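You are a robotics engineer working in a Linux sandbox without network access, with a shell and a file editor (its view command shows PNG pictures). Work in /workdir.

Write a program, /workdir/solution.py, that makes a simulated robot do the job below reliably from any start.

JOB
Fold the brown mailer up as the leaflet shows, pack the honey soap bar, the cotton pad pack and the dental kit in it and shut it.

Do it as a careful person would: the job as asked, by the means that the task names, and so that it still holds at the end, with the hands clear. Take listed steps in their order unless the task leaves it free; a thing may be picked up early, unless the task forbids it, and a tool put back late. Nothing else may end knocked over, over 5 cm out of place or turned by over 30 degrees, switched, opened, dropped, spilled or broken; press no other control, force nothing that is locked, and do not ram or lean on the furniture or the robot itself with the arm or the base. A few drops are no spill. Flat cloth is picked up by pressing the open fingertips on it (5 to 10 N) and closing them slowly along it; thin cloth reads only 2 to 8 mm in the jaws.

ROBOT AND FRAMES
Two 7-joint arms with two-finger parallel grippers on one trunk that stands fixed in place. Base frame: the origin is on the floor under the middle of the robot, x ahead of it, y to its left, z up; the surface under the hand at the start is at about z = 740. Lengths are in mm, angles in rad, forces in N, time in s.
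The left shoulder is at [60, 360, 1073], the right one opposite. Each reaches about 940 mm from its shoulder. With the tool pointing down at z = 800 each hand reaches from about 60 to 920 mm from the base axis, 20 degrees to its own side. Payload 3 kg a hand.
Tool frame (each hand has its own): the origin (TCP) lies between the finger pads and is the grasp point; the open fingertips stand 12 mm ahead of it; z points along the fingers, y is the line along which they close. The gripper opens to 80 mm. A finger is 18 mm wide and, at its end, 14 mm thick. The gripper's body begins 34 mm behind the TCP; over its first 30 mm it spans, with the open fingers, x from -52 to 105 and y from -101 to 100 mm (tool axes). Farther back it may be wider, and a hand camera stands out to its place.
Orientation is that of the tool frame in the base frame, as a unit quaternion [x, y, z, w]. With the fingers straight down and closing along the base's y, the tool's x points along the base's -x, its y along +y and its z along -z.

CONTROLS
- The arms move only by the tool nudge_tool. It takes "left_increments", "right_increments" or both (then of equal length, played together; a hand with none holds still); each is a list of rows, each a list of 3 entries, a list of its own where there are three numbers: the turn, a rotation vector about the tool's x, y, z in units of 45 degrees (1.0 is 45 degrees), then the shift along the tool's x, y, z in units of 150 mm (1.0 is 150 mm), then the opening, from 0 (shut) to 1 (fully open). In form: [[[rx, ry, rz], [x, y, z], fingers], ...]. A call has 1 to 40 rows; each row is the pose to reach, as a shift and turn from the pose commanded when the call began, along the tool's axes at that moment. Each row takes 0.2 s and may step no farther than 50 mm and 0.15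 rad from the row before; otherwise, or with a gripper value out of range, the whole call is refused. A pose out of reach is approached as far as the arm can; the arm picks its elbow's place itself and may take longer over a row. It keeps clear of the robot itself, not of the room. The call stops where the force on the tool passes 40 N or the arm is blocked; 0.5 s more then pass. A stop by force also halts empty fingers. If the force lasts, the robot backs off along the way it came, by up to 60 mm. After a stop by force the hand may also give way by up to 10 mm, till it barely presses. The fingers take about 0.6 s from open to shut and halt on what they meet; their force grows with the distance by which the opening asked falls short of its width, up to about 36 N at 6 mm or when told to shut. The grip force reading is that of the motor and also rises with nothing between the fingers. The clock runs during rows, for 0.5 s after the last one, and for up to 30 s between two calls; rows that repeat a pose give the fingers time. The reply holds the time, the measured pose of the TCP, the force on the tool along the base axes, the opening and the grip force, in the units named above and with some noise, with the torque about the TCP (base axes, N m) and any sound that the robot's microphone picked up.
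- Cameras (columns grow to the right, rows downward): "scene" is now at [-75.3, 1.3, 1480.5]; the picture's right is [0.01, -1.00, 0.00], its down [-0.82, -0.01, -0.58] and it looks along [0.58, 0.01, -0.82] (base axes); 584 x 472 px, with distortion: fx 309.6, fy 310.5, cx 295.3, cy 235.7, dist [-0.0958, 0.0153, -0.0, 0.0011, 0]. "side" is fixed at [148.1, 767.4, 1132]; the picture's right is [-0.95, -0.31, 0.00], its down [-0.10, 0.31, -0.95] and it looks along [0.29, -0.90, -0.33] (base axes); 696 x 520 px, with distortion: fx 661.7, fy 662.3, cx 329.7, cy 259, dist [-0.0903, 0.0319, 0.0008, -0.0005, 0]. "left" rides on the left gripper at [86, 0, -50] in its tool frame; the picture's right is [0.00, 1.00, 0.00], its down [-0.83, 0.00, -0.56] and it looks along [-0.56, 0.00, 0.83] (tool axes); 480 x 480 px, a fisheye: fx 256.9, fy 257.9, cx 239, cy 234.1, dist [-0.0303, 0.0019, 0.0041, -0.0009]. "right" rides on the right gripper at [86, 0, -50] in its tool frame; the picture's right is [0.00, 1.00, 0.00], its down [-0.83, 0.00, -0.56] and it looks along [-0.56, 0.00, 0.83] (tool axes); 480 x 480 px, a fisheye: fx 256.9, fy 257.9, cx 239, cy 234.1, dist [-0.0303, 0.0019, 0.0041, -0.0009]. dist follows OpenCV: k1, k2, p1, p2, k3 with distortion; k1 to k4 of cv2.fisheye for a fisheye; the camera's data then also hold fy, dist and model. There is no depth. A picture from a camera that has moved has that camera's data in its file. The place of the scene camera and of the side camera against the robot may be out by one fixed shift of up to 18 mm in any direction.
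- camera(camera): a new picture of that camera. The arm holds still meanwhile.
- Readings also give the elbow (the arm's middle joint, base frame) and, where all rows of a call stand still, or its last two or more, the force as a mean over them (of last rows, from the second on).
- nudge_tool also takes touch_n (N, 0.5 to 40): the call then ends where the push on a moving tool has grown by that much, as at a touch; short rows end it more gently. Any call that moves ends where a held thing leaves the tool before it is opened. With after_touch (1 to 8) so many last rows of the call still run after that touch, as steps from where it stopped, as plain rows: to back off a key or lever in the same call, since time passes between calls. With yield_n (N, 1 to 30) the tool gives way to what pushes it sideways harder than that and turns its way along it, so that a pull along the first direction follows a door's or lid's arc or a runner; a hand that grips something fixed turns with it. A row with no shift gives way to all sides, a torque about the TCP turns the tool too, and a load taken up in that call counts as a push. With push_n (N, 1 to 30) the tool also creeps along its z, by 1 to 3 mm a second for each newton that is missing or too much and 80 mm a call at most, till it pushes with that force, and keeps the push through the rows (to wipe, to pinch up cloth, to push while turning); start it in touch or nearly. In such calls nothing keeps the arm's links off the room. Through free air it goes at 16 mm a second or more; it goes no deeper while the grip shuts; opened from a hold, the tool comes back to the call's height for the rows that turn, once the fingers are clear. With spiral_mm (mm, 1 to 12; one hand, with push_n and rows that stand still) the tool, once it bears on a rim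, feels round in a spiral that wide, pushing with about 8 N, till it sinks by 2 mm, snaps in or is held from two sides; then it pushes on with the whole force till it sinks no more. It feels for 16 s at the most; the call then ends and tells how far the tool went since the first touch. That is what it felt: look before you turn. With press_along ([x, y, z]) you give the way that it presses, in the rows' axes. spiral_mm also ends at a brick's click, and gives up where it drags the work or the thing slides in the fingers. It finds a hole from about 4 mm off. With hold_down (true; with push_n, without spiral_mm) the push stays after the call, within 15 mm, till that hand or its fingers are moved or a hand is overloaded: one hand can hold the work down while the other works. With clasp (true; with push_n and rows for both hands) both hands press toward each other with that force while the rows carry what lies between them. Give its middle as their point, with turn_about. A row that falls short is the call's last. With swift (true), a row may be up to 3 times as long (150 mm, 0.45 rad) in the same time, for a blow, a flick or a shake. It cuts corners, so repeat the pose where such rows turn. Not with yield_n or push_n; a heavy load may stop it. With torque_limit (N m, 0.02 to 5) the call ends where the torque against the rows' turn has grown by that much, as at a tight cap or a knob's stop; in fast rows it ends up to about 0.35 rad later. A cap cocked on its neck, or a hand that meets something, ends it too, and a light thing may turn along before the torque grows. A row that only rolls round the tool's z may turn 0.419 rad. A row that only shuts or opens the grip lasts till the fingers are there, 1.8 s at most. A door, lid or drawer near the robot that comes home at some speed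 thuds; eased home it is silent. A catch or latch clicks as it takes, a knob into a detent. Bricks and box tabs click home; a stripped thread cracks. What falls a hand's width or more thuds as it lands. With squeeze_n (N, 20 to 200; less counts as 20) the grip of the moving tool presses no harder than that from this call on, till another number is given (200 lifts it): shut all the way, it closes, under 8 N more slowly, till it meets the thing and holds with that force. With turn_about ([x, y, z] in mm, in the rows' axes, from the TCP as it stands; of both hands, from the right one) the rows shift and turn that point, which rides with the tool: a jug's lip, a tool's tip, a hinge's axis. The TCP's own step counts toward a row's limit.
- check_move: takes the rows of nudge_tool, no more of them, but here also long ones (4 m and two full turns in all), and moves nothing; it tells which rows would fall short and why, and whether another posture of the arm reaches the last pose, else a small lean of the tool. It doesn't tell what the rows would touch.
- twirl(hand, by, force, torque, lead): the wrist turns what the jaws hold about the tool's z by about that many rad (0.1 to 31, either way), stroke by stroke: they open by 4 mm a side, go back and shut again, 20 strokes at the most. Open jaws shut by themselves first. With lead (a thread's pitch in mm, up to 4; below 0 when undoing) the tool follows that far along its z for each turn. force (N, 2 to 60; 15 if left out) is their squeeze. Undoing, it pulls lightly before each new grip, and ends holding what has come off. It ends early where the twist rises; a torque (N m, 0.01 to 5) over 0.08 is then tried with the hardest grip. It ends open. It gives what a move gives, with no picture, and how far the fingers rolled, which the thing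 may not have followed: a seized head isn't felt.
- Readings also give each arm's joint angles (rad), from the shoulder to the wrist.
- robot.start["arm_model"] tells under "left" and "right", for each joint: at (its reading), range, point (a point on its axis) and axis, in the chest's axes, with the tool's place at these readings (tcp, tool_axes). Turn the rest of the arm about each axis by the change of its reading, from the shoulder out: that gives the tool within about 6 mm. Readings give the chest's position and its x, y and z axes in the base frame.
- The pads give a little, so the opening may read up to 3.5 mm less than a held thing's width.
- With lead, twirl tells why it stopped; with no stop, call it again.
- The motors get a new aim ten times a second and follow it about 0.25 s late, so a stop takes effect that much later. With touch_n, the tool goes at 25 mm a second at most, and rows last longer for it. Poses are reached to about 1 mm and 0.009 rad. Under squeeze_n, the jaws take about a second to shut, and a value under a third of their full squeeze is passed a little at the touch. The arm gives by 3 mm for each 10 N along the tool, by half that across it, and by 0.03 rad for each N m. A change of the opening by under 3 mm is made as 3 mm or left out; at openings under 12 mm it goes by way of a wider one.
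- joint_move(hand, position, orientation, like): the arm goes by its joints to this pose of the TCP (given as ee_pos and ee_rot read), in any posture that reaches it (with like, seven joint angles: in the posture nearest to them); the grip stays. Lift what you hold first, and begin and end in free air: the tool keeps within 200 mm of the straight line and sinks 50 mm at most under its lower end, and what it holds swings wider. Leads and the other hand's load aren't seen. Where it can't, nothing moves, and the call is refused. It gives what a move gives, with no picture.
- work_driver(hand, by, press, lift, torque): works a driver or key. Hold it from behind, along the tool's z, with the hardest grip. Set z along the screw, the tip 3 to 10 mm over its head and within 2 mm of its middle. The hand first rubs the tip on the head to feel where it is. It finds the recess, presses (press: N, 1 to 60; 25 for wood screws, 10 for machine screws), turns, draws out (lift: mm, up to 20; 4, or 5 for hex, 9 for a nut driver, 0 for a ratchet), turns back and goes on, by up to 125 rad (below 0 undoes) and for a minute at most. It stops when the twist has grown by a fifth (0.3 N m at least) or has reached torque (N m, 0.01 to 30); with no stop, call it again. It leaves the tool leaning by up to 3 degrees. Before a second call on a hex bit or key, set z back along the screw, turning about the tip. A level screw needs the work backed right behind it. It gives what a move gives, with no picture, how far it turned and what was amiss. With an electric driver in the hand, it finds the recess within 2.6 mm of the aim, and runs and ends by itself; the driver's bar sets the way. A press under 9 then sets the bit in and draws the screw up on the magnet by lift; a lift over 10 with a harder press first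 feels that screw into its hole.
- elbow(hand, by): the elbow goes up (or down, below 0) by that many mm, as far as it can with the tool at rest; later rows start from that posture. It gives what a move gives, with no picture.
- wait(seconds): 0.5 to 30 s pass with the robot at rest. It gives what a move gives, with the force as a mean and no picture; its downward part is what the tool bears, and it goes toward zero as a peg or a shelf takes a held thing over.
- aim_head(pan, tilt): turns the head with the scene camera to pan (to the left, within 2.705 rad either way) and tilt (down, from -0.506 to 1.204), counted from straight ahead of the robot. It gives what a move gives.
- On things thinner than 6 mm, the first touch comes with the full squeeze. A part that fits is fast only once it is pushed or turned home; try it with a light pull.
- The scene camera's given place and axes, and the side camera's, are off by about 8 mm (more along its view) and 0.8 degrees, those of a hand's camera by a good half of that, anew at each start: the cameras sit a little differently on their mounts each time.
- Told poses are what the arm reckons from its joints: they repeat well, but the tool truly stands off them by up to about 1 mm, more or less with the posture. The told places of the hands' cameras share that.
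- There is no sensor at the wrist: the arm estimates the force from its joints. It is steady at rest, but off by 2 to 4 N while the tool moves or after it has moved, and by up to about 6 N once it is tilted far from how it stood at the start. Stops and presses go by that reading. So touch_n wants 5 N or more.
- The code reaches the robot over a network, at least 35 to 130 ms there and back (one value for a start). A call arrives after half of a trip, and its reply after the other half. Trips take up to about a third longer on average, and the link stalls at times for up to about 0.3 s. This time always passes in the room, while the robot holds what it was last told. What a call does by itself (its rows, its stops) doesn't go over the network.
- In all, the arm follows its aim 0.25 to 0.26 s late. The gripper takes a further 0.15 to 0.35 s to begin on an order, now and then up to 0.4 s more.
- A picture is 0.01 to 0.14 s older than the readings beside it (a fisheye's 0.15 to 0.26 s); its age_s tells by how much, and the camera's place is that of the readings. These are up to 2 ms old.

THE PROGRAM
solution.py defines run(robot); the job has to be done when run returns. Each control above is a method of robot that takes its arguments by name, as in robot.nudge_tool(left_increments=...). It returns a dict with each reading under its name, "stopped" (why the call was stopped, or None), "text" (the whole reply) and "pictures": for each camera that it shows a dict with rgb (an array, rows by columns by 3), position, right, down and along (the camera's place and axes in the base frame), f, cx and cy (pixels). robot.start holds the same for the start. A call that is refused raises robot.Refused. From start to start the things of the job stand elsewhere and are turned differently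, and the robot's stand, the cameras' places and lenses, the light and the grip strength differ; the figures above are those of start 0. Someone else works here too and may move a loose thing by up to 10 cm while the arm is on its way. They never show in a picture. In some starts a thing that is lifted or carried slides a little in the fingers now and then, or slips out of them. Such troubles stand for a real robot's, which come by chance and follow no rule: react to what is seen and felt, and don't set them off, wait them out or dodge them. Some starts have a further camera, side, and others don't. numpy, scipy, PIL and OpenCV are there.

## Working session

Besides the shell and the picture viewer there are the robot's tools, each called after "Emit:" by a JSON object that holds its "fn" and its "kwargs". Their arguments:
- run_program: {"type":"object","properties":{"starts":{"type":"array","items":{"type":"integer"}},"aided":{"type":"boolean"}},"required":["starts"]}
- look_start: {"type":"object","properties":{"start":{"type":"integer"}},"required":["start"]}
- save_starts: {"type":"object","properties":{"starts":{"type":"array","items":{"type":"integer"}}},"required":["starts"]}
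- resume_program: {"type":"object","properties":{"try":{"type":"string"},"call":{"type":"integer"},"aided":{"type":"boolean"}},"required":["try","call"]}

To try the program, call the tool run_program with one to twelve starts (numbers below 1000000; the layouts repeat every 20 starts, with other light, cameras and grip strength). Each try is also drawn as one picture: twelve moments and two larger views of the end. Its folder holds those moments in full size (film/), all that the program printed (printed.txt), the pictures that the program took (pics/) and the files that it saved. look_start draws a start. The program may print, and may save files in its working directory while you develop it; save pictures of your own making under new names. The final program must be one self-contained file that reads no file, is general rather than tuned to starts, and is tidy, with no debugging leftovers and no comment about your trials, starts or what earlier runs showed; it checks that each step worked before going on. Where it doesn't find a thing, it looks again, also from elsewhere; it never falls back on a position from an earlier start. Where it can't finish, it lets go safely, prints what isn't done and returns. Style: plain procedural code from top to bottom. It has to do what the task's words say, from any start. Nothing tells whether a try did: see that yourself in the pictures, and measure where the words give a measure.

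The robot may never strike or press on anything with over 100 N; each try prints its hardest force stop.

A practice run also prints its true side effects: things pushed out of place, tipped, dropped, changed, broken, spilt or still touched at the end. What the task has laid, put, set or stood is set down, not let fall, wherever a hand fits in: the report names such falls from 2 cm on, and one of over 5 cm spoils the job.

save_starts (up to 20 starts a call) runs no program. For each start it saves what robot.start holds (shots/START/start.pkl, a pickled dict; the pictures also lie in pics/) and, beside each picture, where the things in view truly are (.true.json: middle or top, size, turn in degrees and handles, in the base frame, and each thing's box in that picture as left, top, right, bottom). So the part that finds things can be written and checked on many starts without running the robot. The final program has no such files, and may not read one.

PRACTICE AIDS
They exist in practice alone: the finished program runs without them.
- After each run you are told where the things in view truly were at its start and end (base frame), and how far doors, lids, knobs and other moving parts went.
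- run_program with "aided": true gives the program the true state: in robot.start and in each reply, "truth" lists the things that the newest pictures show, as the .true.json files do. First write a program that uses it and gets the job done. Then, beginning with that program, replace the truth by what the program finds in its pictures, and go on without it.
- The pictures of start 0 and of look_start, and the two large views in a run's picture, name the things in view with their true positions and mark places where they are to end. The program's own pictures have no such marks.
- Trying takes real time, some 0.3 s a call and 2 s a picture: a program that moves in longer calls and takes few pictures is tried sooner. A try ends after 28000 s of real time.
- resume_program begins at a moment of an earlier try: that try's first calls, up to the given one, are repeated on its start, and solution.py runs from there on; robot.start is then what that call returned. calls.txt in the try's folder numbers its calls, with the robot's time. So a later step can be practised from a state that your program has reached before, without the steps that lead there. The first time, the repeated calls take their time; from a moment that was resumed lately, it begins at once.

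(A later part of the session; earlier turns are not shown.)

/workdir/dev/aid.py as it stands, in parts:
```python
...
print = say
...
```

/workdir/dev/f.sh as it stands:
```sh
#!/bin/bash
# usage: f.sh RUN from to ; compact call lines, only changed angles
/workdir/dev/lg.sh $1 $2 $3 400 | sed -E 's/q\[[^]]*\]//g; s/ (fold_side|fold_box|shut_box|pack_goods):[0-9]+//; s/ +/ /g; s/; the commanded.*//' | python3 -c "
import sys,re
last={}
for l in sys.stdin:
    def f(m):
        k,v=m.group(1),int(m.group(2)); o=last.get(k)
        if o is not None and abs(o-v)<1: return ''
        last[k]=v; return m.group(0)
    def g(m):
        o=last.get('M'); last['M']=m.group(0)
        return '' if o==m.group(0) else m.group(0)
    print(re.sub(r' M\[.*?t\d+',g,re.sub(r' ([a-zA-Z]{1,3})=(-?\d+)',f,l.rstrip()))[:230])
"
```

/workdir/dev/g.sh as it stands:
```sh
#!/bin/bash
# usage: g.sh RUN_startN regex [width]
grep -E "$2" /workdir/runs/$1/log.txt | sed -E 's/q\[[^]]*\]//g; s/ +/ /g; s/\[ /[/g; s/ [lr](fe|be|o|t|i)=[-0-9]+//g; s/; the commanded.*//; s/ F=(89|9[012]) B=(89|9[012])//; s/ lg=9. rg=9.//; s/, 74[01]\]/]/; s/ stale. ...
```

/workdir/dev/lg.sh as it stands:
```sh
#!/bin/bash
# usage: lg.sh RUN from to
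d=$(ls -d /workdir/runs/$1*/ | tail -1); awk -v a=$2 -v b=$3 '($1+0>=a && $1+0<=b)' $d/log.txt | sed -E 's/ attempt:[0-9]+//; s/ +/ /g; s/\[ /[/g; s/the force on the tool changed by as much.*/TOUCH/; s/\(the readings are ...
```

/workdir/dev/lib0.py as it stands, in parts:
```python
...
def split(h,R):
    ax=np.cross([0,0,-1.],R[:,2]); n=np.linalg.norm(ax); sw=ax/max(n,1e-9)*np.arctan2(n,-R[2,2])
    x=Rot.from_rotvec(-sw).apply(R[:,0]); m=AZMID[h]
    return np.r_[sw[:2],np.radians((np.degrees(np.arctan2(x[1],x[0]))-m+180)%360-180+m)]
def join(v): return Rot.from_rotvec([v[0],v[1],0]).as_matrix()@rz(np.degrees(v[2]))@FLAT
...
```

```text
truly, parts that move: brown mailer right back ear turns from 90 (shut) to 0 (open) degrees: 0 at the start, 0 to 160 on the way, 89.5 at the end; brown mailer right lid wing turns from 90 (shut) to 0 (open) degrees: 0 at the start, -0.7 to 0.5 on the way, -0.7 at the end; brown mailer right outer wall turns from 90 (shut) to 0 (open) degrees: -0 at the start, -0 to 90.3 on the way, 89.6 at the end; brown mailer back wall turns from 90 (shut) to 0 (open) degrees: -0 at the start, -0 to 137.1 on the way, 89.8 at the end; brown mailer right wall top turns from 90 (shut) to 0 (open) degrees: 0 at the start, 0 to 97.9 on the way, 89.2 at the end; brown mailer lid turns from 90 (shut) to 0 (open) degrees: -0 at the start, -0.6 to 1.1 on the way, -0.2 at the end; brown mailer right inner wall turns from 90 (shut) to 0 (open) degrees: 0 at the start, 0 to 109.6 on the way, 90.2 at the end; brown mailer tuck flap turns from 90 (shut) to 0 (open) degrees: -0 at the start, -0 to -0 on the way, -0 at the end

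start 76: the program ran to its end; ended at 848 s after 329 calls; force stops 0; side effects: dental kit was let fall 3 cm into its place; picture: runs/078_start76/film.png
truly, at the start (base frame, mm): brown mailer middle [506.0, -288.0, 741.0], turned -90.0 degrees; honey soap bar middle [456.0, 165.0, 753.0], turned -173.0 degrees; brown mailer inside top [510.0, -288.0, 743.0], turned -90.0 degrees; cotton pad pack middle [451.0, 82.0, 752.0], turned 180.0 degrees; dental kit middle [447.0, 8.0, 752.0], turned 174.0 degrees; brown mailer front wall middle [416.0, -288.0, 741.0], turned to 0.0 degrees (shut 90.0, open 0.0); brown mailer right front ear middle [418.0, -409.0, 741.0], turned to -0.0 degrees (shut 90.0, open 0.0); brown mailer right outer wall middle [506.0, -419.0, 741.0], turned to -0.0 degrees (shut 90.0, open 0.0); brown mailer right wall top middle [506.0, -455.0, 741.0], turned to 0.0 degrees (shut 90.0, open 0.0); brown mailer back wall middle [596.0, -288.0, 741.0], turned to -0.0 degrees (shut 90.0, open 0.0); brown mailer right back ear middle [595.0, -409.0, 741.0], turned to 0.0 degrees (shut 90.0, open 0.0); brown mailer right inner wall middle [506.0, -490.0, 741.0], turned to 0.0 degrees (shut 90.0, open 0.0); brown mailer left front ear middle [418.0, -168.0, 741.0], turned to -0.0 degrees (shut 90.0, open 0.0); welcome goods tray middle [452.0, 90.0, 744.0], turned 177.0 degrees; brown mailer left outer wall middle [506.0, -157.0, 741.0], turned to -0.0 degrees (shut 90.0, open 0.0); thread tape reel middle [862.0, 307.0, 762.0], turned -90.0 degrees
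truly, at the end (base frame, mm): brown mailer middle [415.0, -169.0, 741.0], turned -81.0 degrees; honey soap bar middle [441.0, -131.0, 752.0], turned -82.0 degrees; brown mailer inside top [419.0, -168.0, 743.0], turned -81.0 degrees; cotton pad pack middle [450.0, -204.0, 751.0], turned -83.0 degrees; dental kit middle [398.0, -174.0, 751.0], turned -75.0 degrees; brown mailer left lid wing middle [479.0, -72.0, 864.0], turned to 93.1 degrees (shut 90.0, open 0.0); brown mailer left wall top middle [401.0, -75.0, 807.0], turned to 82.9 degrees (shut 90.0, open 0.0); brown mailer right lid wing middle [505.0, -242.0, 864.0], turned to 91.9 degrees (shut 90.0, open 0.0); brown mailer right wall top middle [430.0, -263.0, 807.0], turned to 88.8 degrees (shut 90.0, open 0.0); brown mailer left outer wall middle [400.0, -71.0, 774.0], turned to 89.6 degrees (shut 90.0, open 0.0); brown mailer left inner wall middle [401.0, -78.0, 775.0], turned to 96.4 degrees (shut 90.0, open 0.0); brown mailer right front ear middle [398.0, -267.0, 773.0], turned to 89.5 degrees (shut 90.0, open 0.0); welcome goods tray middle [452.0, 90.0, 744.0], turned 177.0 degrees; brown mailer left back ear middle [432.0, -70.0, 773.0], turned to 89.5 degrees (shut 90.0, open 0.0); brown mailer tuck flap middle [547.0, -148.0, 918.0], turned to 41.3 degrees (shut 90.0, open 0.0); brown mailer right outer wall middle [430.0, -266.0, 774.0], turned to 89.6 degrees (shut 90.0, open 0.0)
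truly, parts that move: brown mailer front wall turns from 90 (shut) to 0 (open) degrees: 0 at the start, -38.1 to 120.4 on the way, 90 at the end; brown mailer right front ear turns from 90 (shut) to 0 (open) degrees: -0 at the start, -0 to 160.8 on the way, 89.5 at the end; brown mailer right outer wall turns from 90 (shut) to 0 (open) degrees: -0 at the start, -0 to 90.4 on the way, 89.6 at the end; brown mailer right wall top turns from 90 (shut) to 0 (open) degrees: 0 at the start, 0 to 98 on the way, 88.8 at the end; brown mailer back wall turns from 90 (shut) to 0 (open) degrees: -0 at the start, -0 to 138 on the way, 90.2 at the end; brown mailer right back ear turns from 90 (shut) to 0 (open) degrees: 0 at the start, 0 to 159.7 on the way, 89.5 at the end; brown mailer right inner wall turns from 90 (shut) to 0 (open) degrees: 0 at the start, 0 to 110 on the way, 90.6 at the end; brown mailer left front ear turns from 90 (shut) to 0 (open) degrees: -0 at the start, -0 to 160.1 on the way, 89.5 at the end
```

```bash
cd /workdir
for s in 60 61 64 65 66 70 71 73; do echo == $s; grep -E 'passed its limit|Broken|out of reach|blocked|Not done|folded, packed|^## good' runs/078_start$s/log.txt | sed -E 's/q\[[^]]*\]//g; s/ +/ /g; s/\(the readings are.*//; s/ F=.* M\[/ M[/' | cut -c1-200 | head -8; done
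```

```text
== 60
## Broken off (pack the dental kit): stopped in row 4 (left hand): the held thing left the tool; the commanded pose is now the measured one.
## The mailer is folded, packed and shut.
== 61
132 t411 lock_side:1151 fold_side:1189 |l [-99 -2 8] F[3 2 1] w3.0 |r [ 96 -29 31] F[-3 -1 3] w9.1 M[488, -204, 742] y-86 t0 !! stopped in row 4 (left hand): the force on the tool passed its limit at 
## Broken off (lock the right side): stopped in row 4 (left hand): the force on the tool passed its limit at 40 N 
## Broken off (lock the left side): the side flap has caught on something.
## The mailer is folded, packed and shut.
== 64
29 t62 pry_front_wall:921 fold_front_wall:945 |l [ 2 -105 49] F[ 1 -1 -1] w0.0 |r [ 0 27 8] F[ 0 1 17] w70 M[509, -272, 741] y-71 t0 !! left hand out of reach, approached as far as the arm can: row 18
30 t63 fold_front_wall:947 |l [ 2 -129 49] F[ 2 0 -2] w0.0 |r [ 0 27 8] F[ 0 1 17] w70 M[509, -272, 741] y-71 t0 !! left hand out of reach, approached as far as the arm can: row 1 (row 1: the arm woul
## Broken off (fold up the front wall): a pose is out of reach.
60 t136 pry_front_wall:921 fold_front_wall:945 |l [ 4 -112 43] F[ 2 -4 -2] w0.0 |r [ 0 26 8] F[-1 1 15] w71 M[509, -272, 742] y-71 t1 !! left hand out of reach, approached as far as the arm can: row 1
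## Broken off (fold up the front wall): a pose is out of reach.
63 t143 withdraw:318 |l [ 4 -109 102] F[ 1 1 -1] w24 |r [ 1 25 8] F[ 0 -3 2] w80 M[510, -272, 741] y-71 t0 !! left hand out of reach, approached as far as the arm can: row 5 (row 5: the arm would meet
65 t147 withdraw:318 |l [ 4 -109 202] F[ 1 1 -1] w24 |r [ 4 58 62] F[ 0 0 -2] w80 M[510, -272, 741] y-71 t0 !! left hand out of reach, approached as far as the arm can: row 8 (row 8: the arm would mee
164 t477 views_from:611 look:620 look:1628 |r [133 -77 177] F[-1 -2 -1] w68 M[459, -212, 741] y-80 t0 !! right hand out of reach, approached as far as the arm can: row 3 (row 3: joint 5, 6 at its end 
== 65
## Broken off (lock the left side): the side flap has caught on something.
## The mailer is folded, packed and shut.
== 66
29 t61 pry_front_wall:921 fold_front_wall:945 |l [ 2 -115 43] F[ 1 -7 -2] w0.0 |r [ 1 29 7] F[ 0 7 16] w70 M[554, -139, 742] y-65 t0 !! left hand out of reach, approached as far as the arm can: row 15
## Broken off (fold up the front wall): a pose is out of reach.
34 t72 withdraw:318 |l [ 2 -112 185] F[ 0 1 -1] w24 |r [ 7 60 60] F[ 0 1 -1] w80 M[554, -139, 741] y-65 t0 !! left hand out of reach, approached as far as the arm can: row 6 (row 6: the arm would meet
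60 t140 pry_front_wall:921 fold_front_wall:945 |l [ 4 -116 40] F[ 0 -6 1] w0.0 |r [ 0 26 7] F[ 0 3 13] w71 M[555, -139, 741] y-65 t0 !! left hand out of reach, approached as far as the arm can: row 12
## Broken off (fold up the front wall): a pose is out of reach.
63 t146 withdraw:318 |l [ 3 -112 73] F[ 2 1 -1] w24 |r [ 0 27 8] F[1 0 1] w80 M[556, -138, 741] y-65 t0 !! left hand out of reach, approached as far as the arm can: row 3 (row 3: the arm would meet th
65 t151 withdraw:318 |l [ 4 -113 183] F[ 0 1 -1] w24 |r [ 6 58 62] F[-1 1 -1] w80 M[556, -138, 741] y-65 t0 !! left hand out of reach, approached as far as the arm can: row 8 (row 8: the arm would mee
## Broken off (lock the left side): the side flap has caught on something.
== 70
## The mailer is folded, packed and shut.
== 71
## The mailer is folded, packed and shut.
== 73
## The mailer is folded, packed and shut.
```

```bash
cd /workdir; for s in 69 75; do echo == $s; dev/g.sh 078_start$s '^##' 170 | head -30; done
```

```text
== 69
## SURVEY M[530, -153] y-162 t0 err[-0.4 0.7]y-0.1 z739.7 slide [0. 0. 0.]
## LOOK2 c18 t26 touch the mailer: M[530, -153, 742] y-162 t0 err[-0.3 0.9]y-0.1 q 0.96 
## LOOK3 c37 t79 fold up the front wall: F=70 M[530, -155, 742] y-162 t0 err[-0.8 0.3]y-0.1 q 0.97 
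## LOOK4 c48 t105 turn the mailer: F=70 M[452, -190, 742] y-86 t0 err[0.5 0.4]y-0.4 q 0.96 
## LOOK5 c73 t192 fold up the back wall: F=67 B=65 M[491, -189] y-86 t0 err[-0.1 0.5]y-0.2 q 0.94 
## LOOK6 c94 t264 fold in the right ears: F=68 B=67 M[492, -187] y-86 t0 err[0.2 0.5]y0.1 q 0.95 
## LOOK7 c115 t338 fold in the left ears: F=68 B=67 M[494, -189] y-86 t0 err[1. 0.5]y-0.1 q 0.95 
## LOOK8 c127 t372 crease the right side: F=68 B=68 M[494, -191] y-86 t0 err[0.6 0.7]y-0.4 q 0.95 
## LOOK9 c193 t545 lock the right side: F=87 B=91 M[497, -189] y-85 t0 err[0.3 0.5]y0.1 q 0.94 
## LOOK10 c261 t716 lock the right side: F=64 B=85 M[492, -138] y-89 t0 err[-0.1 1. ]y-0.1 rt+8 q 0.95 
## LOOK11 c270 t736 move the mailer: F=68 B=70 M[490, -189] y-86 t0 err[0.5 0.4]y0.1 ri-8 q 0.95 
## LOOK12 c338 t909 lock the right side: F=70 B=77 M[488, -135] y-86 t0 err[0.1 0.8]y-0.4 q 0.93 
## Not done: lock the right side, and the steps after it.
== 75
## SURVEY M[509, -188] y-111 t0 err[0.1 1.7]y-0.3 z741.6 slide [0. -10. 0.]
## LOOK2 c18 t26 touch the mailer: M[510, -188, 742] y-111 t0 err[0.7 1.1]y-0.2 q 0.95 
## LOOK3 c39 t84 fold up the front wall: F=70 M[511, -190] y-111 t0 err[0.1 1.6]y0.1 q 0.91 
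## LOOK4 c63 t169 fold up the back wall: F=67 B=65 M[489, -232] y-86 t0 err[1.1 1.8]y-0.5 q 0.95 
## LOOK5 c84 t239 fold in the right ears: F=67 B=66 M[491, -231] y-86 t0 err[0.8 1.9]y-0.5 q 0.96 
## LOOK6 c105 t312 fold in the left ears: F=67 B=67 M[494, -233] y-87 t0 err[1.8 0.9]y0.0 q 0.96 
## LOOK7 c118 t346 crease the right side: F=67 B=68 M[495, -234] y-87 t0 err[1.2 0.9]y0.0 q 0.96 
## LOOK8 c146 t423 lock the right side: F=87 B=91 M[495, -231] y-87 t0 err[1. 0.6]y0.1 q 0.94 
## LOOK9 c158 t454 crease the left side: M[495, -232] y-87 t0 err[1. 0.8]y0.0 q 0.94 
## Broken off (lock the left side): the side flap has caught on something.
## LOOK10 c174 t486 lock the left side: M[496, -241] y-87 t0 err[1. 0.7]y-0.1 q 0.94 
## Broken off (lock the left side): the side flap has caught on something.
## LOOK11 c190 t519 lock the left side: M[499, -256] y-87 t0 err[1.2 0.8]y0.2 q 0.94 
## Broken off (lock the left side): the side flap has caught on something.
## LOOK12 c206 t552 lock the left side: M[501, -265] y-87 t0 err[1.5 0.5]y0.3 q 0.94 
## Not done: lock the left side, and the steps after it.
```

```bash
cd /workdir; dev/f.sh 078_start75 158 166 | cut -c1-190; dev/f.sh 078_start75 178 181 | cut -c1-190;  for s in 61 65 66 70 71 73 60 64; do grep -E 'roll_side:11(1|2)[0-9]' runs/078_start$s/log.txt | grep -E '\|l \[ *-(2|1[4-9])' | sed -E 's/q\[[^]]*\]//g; s/ +/ /g; s/ F=.* lo=/ lo=/; s/ rfe.*M/ M/; s/raise_side.*fold_side:[0-9]+//' | cut -c1-150 | head -2 | sed "s/^/$s: /"; done
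```

```text
159 t459 take_wall:829 |r [56 -59 36] F[0 0 2] w57 F=90 B=90 lfe=87 lbe=88 lo=31 rfe=90 rbe=90 ro=90 rt=89 ri=90 M[495, -232, 741] y-87 t0
160 t461 take_wall:830 |r [56 -59 36] F[0 0 2] w2.7 M[494, -232, 742] y-87 t0
161 t462 take_wall:833 |r [56 -59 36] F[0 0 2] w2.7
162 t463 press_wall:837 |r [56 -59 36] F[1 -2 19] w2.7 M[494, -231, 742] y-87 t1
163 t467 roll_side:1121 raise_side:1143 |l [-254 -8 55] F[-1 1 1] w52 |r [56 -59 36] F[1 -2 18] w2.7 F=89 M[494, -231, 742] y-87 t0
164 t469 roll_side:1122 raise_side:1143 |l [-249 -7 60] F[-1 2 2] w64 |r [57 -59 36] F[0 0 6] w2.7 lo=36 lt=2 li=2 M[495, -233, 741] y-87 t0 !! stopped in row 3 (left hand): TOUCH
165 t470 withdraw:318 |l [-249 -7 61] F[-3 1 4] w79 |r [58 -59 36] F[2 0 3] w2.7 lo=31 lt=10 li=10 M[495, -234, 741] y-87 t0
166 t472 withdraw:318 |l [-248 -8 60] F[1 0 0] w80 |r [57 -59 36] F[1 2 2] w27 lo=36 lt=2 li=2 M[496, -241, 741] y-87 t0
178 t496 press_wall:837 |r [55 -58 36] F[2 -1 19] w2.7 F=90 B=90 lfe=87 lbe=88 lo=31 rfe=90 rbe=90 ro=90 rt=89 ri=90 M[497, -241, 742] y-87 t0
179 t500 roll_side:1121 raise_side:1143 |l [-253 -9 55] F[-2 0 -1] w53 |r [55 -57 36] F[2 -2 20] w2.7
180 t501 roll_side:1122 raise_side:1143 |l [-249 -9 58] F[-1 0 2] w58 |r [56 -57 36] F[1 2 1] w2.7 F=89 lo=34 lt=2 li=2 M[497, -242, 742] y-87 t0 !! stopped in row 2 (left hand): TOUCH
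181 t503 withdraw:318 |l [-250 -8 59] F[-4 2 4] w79 |r [57 -57 37] F[4 1 2] w2.7 lo=32 lt=10 li=10 M[497, -244, 742] y-87 t0
61: 183 t533 roll_side:1121  |l [-254 -8 53] F[0 2 0] w50 |r [ 55 -58 36] F[ 1 -3 18] w2.9 lo=31 M[486, -201, 742] y-89 t0 
61: 184 t535 roll_side:1122  |l [-248 -8 61] F[0 1 0] w64 |r [ 55 -58 36] F[ 1 -2 4] w2.9 lo=37 lt=2 li=2 M[486, -202, 742] y-89 t0 !! stopped in row 4 (l
65: 158 t453 roll_side:1121  |l [-253 -7 56] F[-2 1 2] w52 |r [ 56 -57 36] F[ 0 -3 18] w2.9 lo=31 M[502, -173, 742] y-87 t0 
65: 159 t454 roll_side:1122  |l [-249 -7 64] F[1 0 0] w65 |r [ 57 -57 36] F[-1 -1 1] w2.9 lo=36 lt=2 li=2 M[503, -174, 742] y-87 t0 !! stopped in row 3 (l
66: 209 t602 roll_side:1121  |l [-253 -9 55] F[ 0 1 -2] w53 |r [ 56 -58 36] F[ 0 0 16] w2.7 lo=30 M[491, -168, 742] y-84 t1 
66: 210 t603 roll_side:1122  |l [-247 -8 63] F[ 1 0 -2] w65 |r [ 57 -58 35] F[ 0 -1 0] w2.7 lo=36 lt=2 li=2 M[491, -168, 742] y-84 t0 !! stopped in row 3 
70: 164 t488 roll_side:1121  |l [-256 -7 51] F[-2 2 0] w50 |r [ 55 -59 37] F[ 3 0 17] w2.9 lo=31 M[492, -168, 742] y-85 t0 
70: 165 t493 roll_side:1122  |l [-155 -7 95] F[-1 -1 0] w80 |r [ 55 -59 37] F[ 4 -1 17] w2.9 lo=85 lt=6 li=5 M[492, -168, 741] y-85 t0 
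71: 162 t463 roll_side:1121  |l [-255 -8 52] F[-1 1 0] w50 |r [ 56 -58 36] F[ 2 -2 17] w2.8 lo=30 M[487, -177, 742] y-84 t0 
71: 163 t468 roll_side:1122  |l [-154 -9 95] F[-2 1 -2] w80 |r [ 56 -58 36] F[ 3 -2 17] w2.8 lo=85 lt=6 li=6 M[487, -178, 742] y-85 t0 
73: 159 t458 roll_side:1121  |l [-256 -8 50] F[2 0 0] w50 |r [ 55 -57 36] F[ 2 -2 18] w2.9 lo=31 M[488, -171, 742] y-87 t0 
73: 160 t463 roll_side:1122  |l [-154 -8 96] F[0 0 0] w78 |r [ 56 -57 36] F[ 3 -2 19] w2.9 lo=85 lt=6 li=5 M[488, -172, 742] y-87 t0 
60: 158 t460 roll_side:1121  |l [-255 -9 54] F[ 0 -1 1] w50 |r [ 56 -58 35] F[ 0 -1 18] w2.7 lo=31 M[501, -191, 742] y-87 t0 
60: 159 t465 roll_side:1122  |l [-156 -9 95] F[-2 -2 2] w80 |r [ 56 -58 35] F[ 2 -1 18] w2.7 lo=84 lt=6 li=6 M[501, -192, 742] y-87 t0 
64: 229 t641 roll_side:1121  |l [-255 -9 53] F[ 1 1 -1] w50 |r [ 55 -59 35] F[ 2 -2 14] w3.0 lo=31 M[456, -213, 742] y-78 t0 
64: 230 t646 roll_side:1122  |l [-155 -8 94] F[ 1 1 -1] w80 |r [ 56 -59 35] F[ 2 -2 13] w3.0 lo=85 lt=6 li=6 M[457, -213, 741] y-78 t0 
```

```bash
cd /workdir; for s in 64 66; do grep -E 'pry_front_wall:921|fold_front_wall:95[0-3]|settle|LOOK.*front wall' runs/078_start$s/log.txt | sed -E 's/ +/ /g; s/left hand out of reach, approached as far as the arm can//; s/fold_front_wall/ffw/g' | cut -c1-250 | head -16; echo; done; ls runs/078_start66/film
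```

```text
19 t34 settle:298 ffw:937 M[509, -272, 742] y-71 t0 
29 t62 pry_front_wall:921 ffw:945 |l [ 2 -105 49] F[ 1 -1 -1] w0.0 q[-0.8 0.9 1.1 1.1] |r [ 0 27 8] F[ 0 1 17] w70 q[-1.9 -1.2 1.7 -2.5] F=13 M[509, -272, 741] y-71 t0 !! : row 18 (row 18: the arm would meet the other arm; short by 5.0 mm and 0.0 rad
37 t81 settle:298 F=13 M[509, -272, 742] y-71 t0 
38 t86 settle:298 F=13 M[509, -272, 742] y-71 t0 
## LOOK3 c42 t87 fold up the front wall: F=13 M[509, -272, 742] y-71 t0 err[-0.8 0.3]y0.6 q 0.95 
50 t108 settle:298 ffw:937 F=13 M[509, -272, 742] y-71 t0 
60 t136 pry_front_wall:921 ffw:945 |l [ 4 -112 43] F[ 2 -4 -2] w0.0 q[-0.7 0.7 1. 1.1] |r [ 0 26 8] F[-1 1 15] w71 q[-1.9 -1.2 1.6 -2.5] F=45 M[509, -272, 742] y-71 t1 !! : row 15 (row 15: the arm would meet the other arm; short by 4.0 mm and 0.0 rad
69 t158 settle:298 F=19 M[510, -272, 741] y-71 t0 
70 t163 settle:298 F=19 M[510, -272, 741] y-71 t0 
## LOOK5 c74 t164 fold up the front wall: F=19 M[510, -272, 741] y-71 t0 err[-1.3 -0. ]y0.3 q 0.95 
75 t170 settle:298 ffw:937 F=19 M[510, -272, 741] y-71 t0 
81 t191 ffw:950 |l [ 1 -39 48] F[ 3 -2 1] w0.0 q[-0.3 -0.2 0.8 1.6] |r [ 0 27 8] F[ 0 0 16] w70 q[-1.9 -1.2 1.6 -2.5] F=119 M[510, -272, 741] y-71 t0 
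82 t200 ffw:951 |l [ 1 -38 48] F[ 4 -2 1] w0.0 q[-0.3 -0.2 0.8 1.6] |r [ 0 27 8] F[ 0 0 16] w70 q[-1.9 -1.2 1.6 -2.5] F=119 M[510, -272, 741] y-71 t0 
83 t203 ffw:952 |l [ 0 -115 95] F[ 2 1 -2] w0.0 q[-0.1 -0.1 0.9 1.5] |r [ 0 27 8] F[ 0 0 16] w70 q[-1.9 -1.2 1.6 -2.5] F=70 M[510, -272, 741] y-71 t0 
## LOOK6 c88 t213 fold up the front wall: F=70 M[509, -272, 742] y-71 t0 err[-1.4 0.6]y0.3 q 0.94 
89 t219 settle:298 F=70 M[509, -272, 742] y-71 t0 

19 t34 settle:298 ffw:937 M[553, -140, 742] y-65 t0 
29 t61 pry_front_wall:921 ffw:945 |l [ 2 -115 43] F[ 1 -7 -2] w0.0 q[ 0.1 -0.1 0.7 1.5] |r [ 1 29 7] F[ 0 7 16] w70 q[-1.9 -1.1 1.6 -2.4] F=40 M[554, -139, 742] y-65 t0 !! : row 15 (row 15: the arm would meet the other arm; short by 5.0 mm and 0.0 ra
38 t86 settle:298 F=15 M[554, -139, 741] y-65 t0 
## LOOK3 c42 t90 fold up the front wall: F=15 M[554, -139, 741] y-65 t0 err[0.1 0.4]y0.3 q 0.96 
50 t113 settle:298 ffw:937 F=15 M[554, -139, 742] y-65 t0 
60 t140 pry_front_wall:921 ffw:945 |l [ 4 -116 40] F[ 0 -6 1] w0.0 q[-0.4 0.4 0.7 1.1] |r [ 0 26 7] F[ 0 3 13] w71 q[-1.9 -1.1 1.7 -2.4] F=40 M[555, -139, 741] y-65 t0 !! : row 12 (row 12: the arm would meet the other arm; short by 5.0 mm and 0.0 rad
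69 t165 settle:298 F=17 M[556, -138, 741] y-65 t0 
## LOOK5 c73 t169 fold up the front wall: F=17 M[556, -138, 741] y-65 t0 err[0.2 0.1]y0.2 q 0.96 
74 t175 settle:298 ffw:937 F=17 M[556, -138, 741] y-65 t0 
80 t196 ffw:950 |l [ 0 -39 47] F[ 1 -2 4] w0.0 q[-0.7 0.2 0.6 1.4] |r [ 0 27 7] F[ 1 1 18] w71 q[-1.9 -1.1 1.7 -2.4] F=120 M[556, -138, 741] y-65 t0 
81 t205 ffw:951 |l [ 0 -38 47] F[ 1 -1 4] w0.0 q[-0.7 0.2 0.6 1.4] |r [ 0 27 7] F[ 1 1 18] w71 q[-1.9 -1.1 1.7 -2.4] F=120 M[556, -138, 741] y-65 t0 
82 t208 ffw:952 |l [ -1 -115 95] F[ 1 0 -1] w0.0 q[-0.5 0.3 0.8 1.3] |r [ 0 27 7] F[ 1 0 18] w71 q[-1.9 -1.1 1.7 -2.4] F=70 M[556, -138, 741] y-65 t0 
## LOOK6 c87 t218 fold up the front wall: F=70 M[556, -138, 742] y-65 t0 err[-0.5 -0.2]y0.3 q 0.97 
88 t227 settle:298 F=70 M[556, -138, 742] y-65 t0 
204 t589 settle:298 F=90 B=90 lfe=87 lbe=88 lo=31 rfe=90 rbe=90 ro=90 rt=88 ri=91 M[492, -168, 741] y-84 t0 
259 t725 settle:298 F=90 B=89 L=-42 T=52 lfe=90 lbe=90 lo=90 lt=89 li=90 rfe=90 rbe=90 ro=90 rt=88 ri=91 M[439, -130, 741] y-86 t0 

00_0s.png
01_50s.png
02_103s.png
03_148s.png
04_218s.png
05_345s.png
06_481s.png
07_618s.png
08_716s.png
09_758s.png
10_912s.png
11_1022s.png
```

```bash
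cd /workdir; dev/f.sh 078_start69 131 160 | sed -E 's/(lock_side|raise_side|roll_side):1//g' | cut -c1-150; echo; dev/f.sh 078_start69 183 232 | sed -E 's/(lock_side|raise_side|roll_side):1//g' | cut -c1-150 | awk 'NR<32'
```

```text
131 t386 press_wall:837 |r [67 -59 37] F[1 -1 14] w2.8 F=91 B=68 lfe=93 lbe=93 rfe=92 rbe=93 ro=30 M[493, -192, 741] y-86 t0
132 t391 clamp_ears:1092 |l [-100 27 28] F[1 1 -1] w40 |r [67 -59 37] F[2 -1 15] w2.8
133 t392 clamp_ears:1093 |l [-99 28 21] F[1 -2 6] w40 |r [67 -59 37] F[1 -1 14] w2.8 lbe=95
134 t397 clamp_ears:1094 |l [-100 -1 8] F[2 1 6] w40 |r [67 -59 37] F[1 -1 14] w2.8 B=92 lbe=94
135 t399 clamp_ears:1095 |l [-99 -1 8] F[3 -2 6] w3.1 |r [67 -59 37] F[1 -1 14] w2.8 lfe=85 lbe=85
136 t402 release_wall:842 |l [-98 0 9] F[3 -1 8] w2.9 |r [67 -82 113] F[1 -1 0] w56 F=88 B=91 lfe=87 lbe=87 M[494, -191, 742] y-86 t0
137 t407 121 143 |l [-98 0 9] F[3 -1 8] w2.9 |r [254 -9 55] F[2 1 1] w52 lbe=88 M[495, -190, 741] y-86 t0
138 t412 122 143 |l [-99 0 8] F[1 -1 7] w2.8 |r [154 -10 96] F[3 2 0] w80 lfe=90 lbe=90 ro=82 rt=7 ri=6 M[494, -187, 742] y-86 t0
139 t418 127 143 |l [-100 0 8] F[1 -1 8] w2.8 |r [107 -10 17] F[2 0 4] w80 lfe=91 lbe=91 ro=90 rt=70 ri=87 M[494, -186, 741] y-86 t0
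140 t419 128 143 |l [-98 0 8] F[3 -1 8] w2.9 |r [96 -9 21] F[4 1 4] w28 lfe=88 lbe=88 rfe=90 rbe=90 ri=106 M[494, -190, 741] y-86 t0
141 t422 149 |l [-98 0 8] F[4 -1 8] w2.9 |r [94 -29 28] F[-2 0 2] w24 ro=89 rt=65 ri=105 M[492, -190, 742] y-87 t0
142 t425 151 |l [-98 -1 9] F[5 -4 6] w3.0 |r [94 -29 28] F[-1 2 1] w9.1 lfe=87 lbe=87 ro=90 rt=66 ri=114 M[492, -191, 742] y-87 t0
143 t426 157 |l [-98 -1 8] F[4 -3 9] w2.9 |r [95 -30 28] F[-1 0 1] w14.3 lfe=88 rt=65 ri=112 M[493, -191, 742] y-87 t0
144 t429 158 |l [-98 -1 9] F[5 -3 5] w2.9 |r [94 -29 28] F[-3 1 1] w9.1 lfe=87 ri=115 M[493, -191, 741] y-86 t0
145 t433 159 |l [-98 -1 9] F[4 -2 5] w2.9 |r [94 -29 27] F[-2 1 5] w9.1 rt=66 ri=114
146 t434 160 |l [-98 -1 9] F[5 -2 6] w2.9 |r [95 -30 27] F[0 1 3] w13.3 ri=112
147 t437 161 |l [-98 -1 9] F[4 -2 9] w2.9 |r [94 -30 27] F[0 2 0] w13.3 rt=68 ri=109 M[493, -191, 742] y-86 t0
148 t439 157 |l [-98 0 9] F[3 0 7] w2.9 |r [94 -30 27] F[-1 2 -1] w13.4 lfe=88 lbe=88 M[494, -190, 742] y-86 t0
149 t442 158 |l [-98 0 9] F[4 -1 8] w2.9 |r [94 -30 27] F[0 1 0] w9.2 ri=112 M[494, -191, 742] y-86 t0
150 t446 159 |l [-98 0 9] F[4 0 8] w2.9 |r [94 -30 27] F[-2 0 4] w9.2 M[494, -191, 741] y-86 t0
151 t447 160 |l [-98 0 9] F[4 0 8] w2.9 |r [95 -30 26] F[1 1 1] w13.3 ri=111
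152 t450 161 |l [-98 0 9] F[4 1 8] w2.9 |r [94 -30 27] F[0 1 0] w13.4 rt=69 ri=109 M[494, -191, 742] y-86 t0
153 t451 157 |l [-98 0 8] F[5 1 8] w2.9 |r [95 -30 27] F[1 1 1] w13.4 rt=68 ri=110 M[494, -190, 742] y-86 t0
154 t454 158 |l [-98 0 8] F[3 0 10] w2.9 |r [94 -30 28] F[0 1 2] w9.1 lfe=87 ri=112 M[495, -190, 742] y-86 t0
155 t458 159 |l [-98 0 8] F[5 0 6] w2.9 |r [94 -29 27] F[-2 -1 9] w9.1 M[495, -190, 741] y-86 t0
156 t459 160 |l [-98 0 8] F[5 0 7] w2.9 |r [95 -30 27] F[-1 1 4] w13.3 ri=110
157 t462 161 |l [-98 0 8] F[3 -3 8] w2.9 |r [95 -30 27] F[-1 1 0] w13.4 lfe=88 rt=69 M[495, -190, 742] y-86 t0
158 t464 157 |l [-98 0 8] F[6 -2 7] w2.9 |r [95 -30 28] F[-1 1 0] w13.4 rt=68 M[495, -190, 742] y-85 t0
159 t466 158 |l [-98 0 8] F[6 1 6] w2.9 |r [94 -30 27] F[-2 0 1] w9.2 rt=67 ri=113
160 t470 159 |l [-99 0 8] F[4 1 9] w2.9 |r [94 -29 27] F[-3 -2 5] w9.2 lfe=87 rt=68 ri=112 M[495, -190, 741] y-85 t0

183 t525 157 |l [-99 0 8] F[2 0 11] w2.9 |r [95 -30 28] F[0 0 1] w13.6 F=87 B=91 lfe=87 lbe=88 rfe=90 rbe=90 ro=90 rt=68 ri=109 M[497, -190, 742] y-84
184 t527 158 |l [-99 1 8] F[5 3 5] w2.8 |r [94 -30 28] F[0 -1 1] w9.3 rt=71 M[498, -190, 742] y-84 t0
185 t532 159 |l [-99 1 8] F[2 1 7] w2.9 |r [95 -30 27] F[1 0 6] w9.3 rt=70 ri=110 M[498, -189, 742] y-84 t0
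186 t533 160 |l [-99 1 8] F[2 0 8] w2.9 |r [94 -30 26] F[0 1 4] w13.5 rt=68 ri=109 M[498, -189, 741] y-84 t0
187 t536 161 |l [-99 1 8] F[3 1 8] w2.9 |r [94 -30 27] F[-1 1 1] w13.5 M[498, -190, 742] y-84 t0
188 t539 165 |l [-99 0 8] F[2 -1 10] w2.8 |r [95 -29 113] F[2 1 0] w48 lfe=88 ro=52 rt=41 ri=68 M[497, -189, 742] y-85 t0
189 t542 release_ears:1102 |l [-150 0 89] F[2 0 1] w40 |r [95 -29 112] F[2 0 0] w48 lfe=87 rbe=89 ro=51 M[497, -189, 741] y-85 t0
190 t545 views_from:611 look:620 look:1628
194 t550 settle:298
195 t554 take_wall:829 |r [67 -67 35] F[1 0 2] w56 F=68 B=79 ro=42 rt=42 ri=71 M[497, -190, 741] y-84 t0
196 t556 take_wall:830 |r [67 -67 35] F[1 0 3] w2.8 F=78 B=77 M[495, -191, 742] y-85 t0
197 t557 take_wall:833 |r [68 -59 36] F[-1 -1 4] w2.8 F=90 B=76 ro=41 rt=43 ri=74 M[496, -192, 741] y-85 t0
198 t559 press_wall:837 |r [68 -58 36] F[1 -1 12] w2.8 F=91 M[496, -192, 741] y-84 t0
199 t563 clamp_ears:1092 |l [-100 11 22] F[3 0 0] w40 |r [68 -58 36] F[1 -2 12] w2.8
200 t565 clamp_ears:1093 |l [-99 10 16] F[1 -3 6] w40 |r [68 -58 36] F[1 -1 12] w2.8 lbe=89
201 t567 clamp_ears:1094 |l [-99 -2 8] F[3 -3 6] w40 |r [68 -58 36] F[1 -1 11] w2.8
202 t569 clamp_ears:1095 |l [-98 -1 8] F[3 -3 8] w3.0 |r [68 -58 36] F[1 -1 11] w2.8 lfe=84 lbe=84 M[497, -192, 741] y-85 t0
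203 t573 release_wall:842 |l [-98 -1 9] F[1 -3 10] w3.0 |r [68 -83 112] F[2 1 -1] w56 F=88 B=89 rt=41 ri=68 M[496, -192, 741] y-85 t0
204 t578 121 143 |l [-98 -1 9] F[1 -3 9] w3.0 |r [196 -9 31] F[2 1 0] w80 ro=48
205 t580 122 143 |l [-98 -1 9] F[1 -2 8] w3.0 |r [153 -9 46] F[6 -2 1] w79 rbe=90 ro=90 M[496, -191, 742] y-85 t0
206 t586 127 143 |l [-104 5 8] F[-9 5 6] w3.9 |r [114 -7 25] F[22 -1 22] w78 F=89 B=90 lfe=104 lbe=118 rfe=113 rbe=113 ro=91 M[493, -156, 741] y-86 t0
207 t587 128 143 |l [-100 1 8] F[-1 2 7] w3.6 |r [98 -10 19] F[6 0 1] w27 F=82 B=89 lfe=100 lbe=119 rfe=92 rbe=97 M[490, -160, 741] y-86 t0
208 t590 149 |l [-102 2 8] F[-6 2 10] w3.5 |r [99 -30 32] F[16 -4 17] w22 F=68 lfe=93 lbe=120 rfe=96 rbe=116 rt=40 M[487, -157, 741] y-88 t0
209 t592 151 |l [-100 1 8] F[-2 1 7] w3.3 |r [95 -30 29] F[1 -2 8] w0.0 lbe=119 rbe=94 ro=88 rt=44 ri=62 M[488, -159, 741] y-88 t0
210 t595 157 |l [-101 2 8] F[-4 2 8] w3.3 |r [97 -30 28] F[6 -3 3] w13.0 rbe=108 ro=91 rt=40 M[488, -158, 742] y-88 t0
211 t597 158 |l [-100 1 7] F[-1 1 7] w3.3 |r [94 -30 29] F[2 0 2] w0.0 B=90 lbe=118 rfe=92 rbe=94 ro=89 rt=41 M[488, -160, 741] y-88 t0
212 t601 159 |l [-100 1 7] F[-1 1 6] w3.3 |r [94 -30 28] F[3 -3 14] w0.0 rfe=91 ro=88 rt=49
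213 t603 160 |l [-101 2 8] F[-3 0 6] w3.2 |r [97 -29 28] F[9 -2 12] w11.7 lbe=119 rfe=97 rbe=108 ro=91 rt=45 M[489, -159, 741] y-87 t0
214 t606 161 |l [-101 2 8] F[-3 0 6] w3.2 |r [97 -30 28] F[8 -1 5] w11.7 rfe=98 rbe=111 rt=47
215 t607 157 |l [-101 2 7] F[-3 0 7] w3.2 |r [98 -30 28] F[10 -1 5] w13.0 rfe=97 rt=45
216 t610 158 |l [-100 1 7] F[-3 0 6] w3.2 |r [95 -30 28] F[4 0 4] w0.0 lbe=118 rfe=95 rbe=94 ro=90 rt=47
```

```bash
cd /workdir; cat > dev/t_roll.py <<'E'
import glob,re,sys
for f in sorted(sum((glob.glob(f'/workdir/runs/{r}_*/log.txt') for r in sys.argv[1:]),[])):
    L=[l for l in open(f) if not l.startswith(('##','good'))]
    for side in 'rl':
        idx=[i for i,l in enumerate(L) if 'roll_side' in l and re.search(r'\|%s \[ *%s1(0|1)\d +-?\d+ +\d\d?\]'%(side,'-' if side=='l' else ''),l)]
        if not idx: continue
        i=idx[0]; g=lambda l,k:(re.search(r' %s=(-?\d+)'%k,l) or [0,'0'])[1]
        n=0; j=i
        while j<len(L) and 'click' not in L[j] and 'views_from' not in L[j]: j+=1
        Fo=re.search(r'\|%s \[[^]]*\] F\[([^]]*)\]'%side,L[i])[1].split()
        print(f.split('/')[-2][1:].replace('_start',':'),side,'pre',g(L[i-1],side+'o'),'| F',g(L[i],'F'),'B',g(L[i],'B'),'t',g(L[i],side+'t'),'i',g(L[i],side+'i'),'f',','.join(Fo),'| t',g(L[i+1],side+'t'),'i',g(L[i+1],side+'i'),'| n',j-i,'ok' if j<len(L) and 'click' in L[j] else 'FAIL',end='   ' if side=='r' else '\n')
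E
python3 dev/t_roll.py 075 077 078 | cut -c1-190
```

```text
75:20 r pre 82 | F 88 B 91 t 98 i 58 f -2,1,3 | t 94 i 68 | n 6 ok   75:20 l pre 0 | F 88 B 91 t 0 i 0 f 0,-1,8 | t 0 i 0 | n 7 ok
75:21 r pre 82 | F 89 B 90 t 98 i 58 f -1,0,6 | t 95 i 67 | n 6 ok   75:21 l pre 0 | F 89 B 90 t 0 i 0 f 1,0,11 | t 0 i 0 | n 7 ok
75:24 r pre 83 | F 89 B 88 t 98 i 57 f -4,0,6 | t 86 i 80 | n 6 ok   75:24 l pre 85 | F 89 B 89 t 98 i 51 f 0,0,4 | t 97 i 65 | n 7 ok
75:29 r pre 83 | F 84 B 90 t 92 i 63 f -2,-1,5 | t 86 i 80 | n 6 ok   75:29 l pre 85 | F 89 B 90 t 98 i 52 f 0,-1,7 | t 97 i 64 | n 13 ok
75:31 r pre 82 | F 88 B 91 t 98 i 57 f 1,1,2 | t 94 i 69 | n 6 ok   75:31 l pre 85 | F 89 B 90 t 98 i 52 f 1,1,6 | t 97 i 65 | n 7 ok
75:33 r pre 82 | F 88 B 91 t 98 i 58 f -1,0,0 | t 94 i 69 | n 5 ok   75:33 l pre 85 | F 89 B 90 t 98 i 51 f 0,-3,6 | t 91 i 72 | n 8 ok
75:35 r pre 82 | F 87 B 90 t 98 i 58 f -1,0,2 | t 91 i 73 | n 6 ok   75:35 l pre 0 | F 87 B 90 t 0 i 0 f 1,-1,11 | t 0 i 0 | n 6 ok
75:36 r pre 82 | F 90 B 87 t 98 i 58 f -2,-2,1 | t 95 i 68 | n 9 ok   75:36 l pre 84 | F 89 B 88 t 98 i 51 f 1,2,3 | t 97 i 64 | n 13 ok
75:39 r pre 83 | F 88 B 90 t 98 i 55 f -1,0,1 | t 92 i 72 | n 6 ok   75:39 l pre 84 | F 89 B 90 t 98 i 52 f 3,-1,0 | t 96 i 65 | n 7 ok
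77:23 r pre 81 | F 89 B 90 t 98 i 59 f -1,-1,4 | t 92 i 72 | n 8 ok   77:23 l pre 85 | F 89 B 89 t 98 i 53 f 2,-1,3 | t 96 i 66 | n 7 ok
77:25 r pre 82 | F 90 B 86 t 97 i 59 f 0,-1,1 | t 97 i 65 | n 6 ok   77:25 l pre 0 | F 90 B 86 t 0 i 0 f 0,0,10 | t 0 i 0 | n 7 ok
77:27 r pre 81 | F 88 B 91 t 98 i 59 f -2,-1,4 | t 94 i 69 | n 5 ok   77:27 l pre 85 | F 89 B 90 t 98 i 51 f 1,-4,4 | t 97 i 65 | n 7 ok
77:28 r pre 81 | F 88 B 90 t 98 i 60 f 0,-1,1 | t 89 i 76 | n 6 ok   77:28 l pre 0 | F 88 B 90 t 0 i 0 f 0,-1,9 | t 0 i 0 | n 7 ok
77:32 r pre 82 | F 88 B 91 t 98 i 58 f -2,0,1 | t 97 i 64 | n 8 ok   77:32 l pre 85 | F 89 B 89 t 98 i 51 f 1,0,4 | t 96 i 66 | n 10 ok
77:34 r pre 82 | F 88 B 91 t 98 i 58 f -4,4,1 | t 95 i 67 | n 6 ok   77:34 l pre 85 | F 89 B 90 t 98 i 52 f -1,1,7 | t 95 i 68 | n 7 ok
77:37 r pre 81 | F 88 B 89 t 98 i 61 f -1,-2,4 | t 88 i 77 | n 6 ok   77:37 l pre 85 | F 89 B 89 t 98 i 50 f 0,1,3 | t 95 i 67 | n 7 ok
77:41 r pre 81 | F 90 B 87 t 98 i 59 f -1,0,1 | t 92 i 72 | n 6 ok   77:41 l pre 0 | F 90 B 87 t 0 i 0 f -1,-1,9 | t 0 i 0 | n 6 ok
77:42 r pre 82 | F 89 B 87 t 98 i 58 f -2,0,5 | t 90 i 74 | n 8 ok   77:42 l pre 85 | F 89 B 88 t 98 i 52 f 1,-1,4 | t 97 i 64 | n 14 ok
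78:60 r pre 82 | F 88 B 90 t 98 i 59 f 0,2,3 | t 85 i 82 | n 6 ok   78:60 l pre 0 | F 88 B 90 t 0 i 0 f 0,-2,10 | t 0 i 0 | n 7 ok
78:61 r pre 82 | F 88 B 90 t 98 i 58 f -1,-1,6 | t 96 i 66 | n 11 FAIL   78:61 l pre 0 | F 88 B 90 t 0 i 0 f 0,2,10 | t 0 i 0 | n 12 FAIL
78:62 r pre 81 | F 88 B 90 t 98 i 60 f -2,0,2 | t 98 i 64 | n 8 ok   78:62 l pre 0 | F 88 B 90 t 0 i 0 f 0,-1,10 | t 0 i 0 | n 10 ok
78:64 r pre 84 | F 85 B 90 t 94 i 57 f -1,-1,4 | t 82 i 85 | n 8 ok   78:64 l pre 85 | F 89 B 89 t 98 i 52 f 2,3,4 | t 96 i 66 | n 14 ok
78:65 r pre 81 | F 89 B 91 t 98 i 59 f -3,-1,4 | t 96 i 66 | n 8 ok   78:65 l pre 84 | F 89 B 89 t 98 i 52 f 1,2,4 | t 96 i 66 | n 11 ok
78:66 r pre 81 | F 86 B 91 t 98 i 59 f -1,-1,1 | t 93 i 70 | n 8 ok   78:66 l pre 0 | F 86 B 91 t 0 i 0 f -1,-1,8 | t 0 i 0 | n 9 ok
78:69 r pre 82 | F 88 B 91 t 70 i 87 f 2,0,4 | t 70 i 106 | n 51 FAIL   78:69 l pre 0 | F 88 B 91 t 0 i 0 f 1,-1,8 | t 0 i 0 | n 51 FAIL
78:70 r pre 82 | F 84 B 90 t 91 i 65 f -1,-1,0 | t 91 i 73 | n 10 ok   78:70 l pre 0 | F 84 B 90 t 0 i 0 f 0,1,11 | t 0 i 0 | n 12 ok
78:71 r pre 81 | F 84 B 90 t 92 i 65 f -1,0,2 | t 89 i 76 | n 8 ok   78:71 l pre 85 | F 89 B 90 t 98 i 51 f 1,2,5 | t 96 i 66 | n 15 ok
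78:73 r pre 81 | F 88 B 91 t 98 i 60 f -2,0,3 | t 92 i 71 | n 6 ok   78:73 l pre 0 | F 88 B 91 t 0 i 0 f -1,-2,10 | t 0 i 0 | n 6 ok
78:75 r pre 82 | F 89 B 91 t 98 i 59 f -2,0,4 | t 97 i 64 | n 8 ok   78:75 l pre 0 | F 89 B 91 t 0 i 0 f -1,0,8 | t 0 i 0 | n 9 ok
78:76 r pre 82 | F 86 B 90 t 98 i 58 f -1,1,3 | t 90 i 74 | n 8 ok   78:76 l pre 85 | F 89 B 89 t 98 i 51 f 1,-2,4 | t 96 i 66 | n 14 ok
```

```bash
cd /workdir; for s in 69 75 73; do grep -E 'roll_side|release_wall:842 fold_side' runs/078_start$s/log.txt | head -5 | sed -E 's/q\[[^]]*\]//g; s/ +/ /g; s/(raise_side|fold_side|fold_box|roll_side):[0-9]+ //g' | cut -c1-200; echo; done; ls runs/078_start69/film
```

```text
136 t402 release_wall:842 |l [-98 0 9] F[ 3 -1 8] w2.9 |r [ 67 -82 113] F[ 1 -1 0] w56 F=88 B=91 lfe=87 lbe=87 rfe=92 rbe=93 ro=30 M[494, -191, 742] y-86 t0 
137 t407 |l [-98 0 9] F[ 3 -1 8] w2.9 |r [254 -9 55] F[2 1 1] w52 F=88 B=91 lfe=87 lbe=88 rfe=92 rbe=93 ro=30 M[495, -190, 741] y-86 t0 
138 t412 |l [-99 0 8] F[ 1 -1 7] w2.8 |r [154 -10 96] F[3 2 0] w80 F=88 B=91 lfe=90 lbe=90 rfe=92 rbe=93 ro=82 rt=7 ri=6 M[494, -187, 742] y-86 t0 
139 t418 |l [-100 0 8] F[ 1 -1 8] w2.8 |r [107 -10 17] F[2 0 4] w80 F=88 B=91 lfe=91 lbe=91 rfe=92 rbe=93 ro=90 rt=70 ri=87 M[494, -186, 741] y-86 t0 
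140 t419 |l [-98 0 8] F[ 3 -1 8] w2.9 |r [96 -9 21] F[4 1 4] w28 F=88 B=91 lfe=88 lbe=88 rfe=90 rbe=90 ro=90 rt=70 ri=106 M[494, -190, 741] y-86 t0 

127 t375 release_wall:842 |l [-99 0 8] F[ 2 -1 8] w3.0 |r [ 67 -81 112] F[-1 2 2] w56 F=89 B=91 lfe=89 lbe=89 rfe=92 rbe=93 ro=30 M[494, -233, 741] y-87 t0 
128 t380 |l [-99 0 8] F[2 0 8] w3.0 |r [253 -7 54] F[ 2 0 -1] w50 F=89 B=91 lfe=89 lbe=89 rfe=92 rbe=93 ro=30 M[495, -233, 741] y-87 t0 
129 t385 |l [-100 0 8] F[-1 0 8] w3.0 |r [154 -8 96] F[ 2 -2 1] w80 F=89 B=91 lfe=92 lbe=92 rfe=92 rbe=93 ro=82 rt=6 ri=6 M[495, -229, 741] y-87 t0 
130 t390 |l [-100 0 8] F[-1 0 8] w3.0 |r [106 -8 17] F[-2 0 4] w80 F=89 B=91 lfe=92 lbe=92 rfe=90 rbe=90 ro=89 rt=98 ri=59 M[494, -229, 741] y-87 t0 
131 t392 |l [-98 -1 8] F[4 0 7] w3.0 |r [95 -7 22] F[-1 4 3] w28 F=89 B=91 lfe=83 lbe=83 rfe=90 rbe=90 ro=89 rt=97 ri=64 M[495, -239, 741] y-86 t0 

125 t369 release_wall:842 |l [-98 0 9] F[ 1 -1 10] w2.9 |r [ 68 -80 112] F[0 0 1] w56 F=88 B=91 lfe=88 lbe=88 rfe=92 rbe=93 ro=30 M[488, -172, 741] y-86 t0 
126 t374 |l [-98 0 9] F[ 1 -1 10] w2.9 |r [254 -8 57] F[1 0 1] w53 F=88 B=91 lfe=88 lbe=88 rfe=92 rbe=93 ro=30 M[489, -171, 741] y-86 t0 
127 t379 |l [-99 1 9] F[-1 -1 10] w2.9 |r [155 -8 95] F[2 0 1] w80 F=88 B=91 lfe=91 lbe=91 rfe=92 rbe=93 ro=81 rt=7 ri=6 M[488, -168, 741] y-86 t0 
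128 t384 |l [-100 1 8] F[-1 -2 10] w2.9 |r [107 -8 17] F[-2 0 3] w80 F=88 B=91 lfe=91 lbe=91 rfe=90 rbe=90 ro=89 rt=98 ri=60 M[488, -168, 741] y-87 t0 
129 t385 |l [-97 0 8] F[ 6 -1 8] w3.0 |r [95 -8 22] F[-5 2 5] w29 F=89 B=91 lfe=84 lbe=84 rfe=90 rbe=90 ro=89 rt=92 ri=71 M[489, -177, 741] y-86 t0 

00_0s.png
01_32s.png
02_77s.png
03_119s.png
04_189s.png
05_260s.png
06_338s.png
07_466s.png
08_610s.png
09_716s.png
10_820s.png
11_909s.png
```

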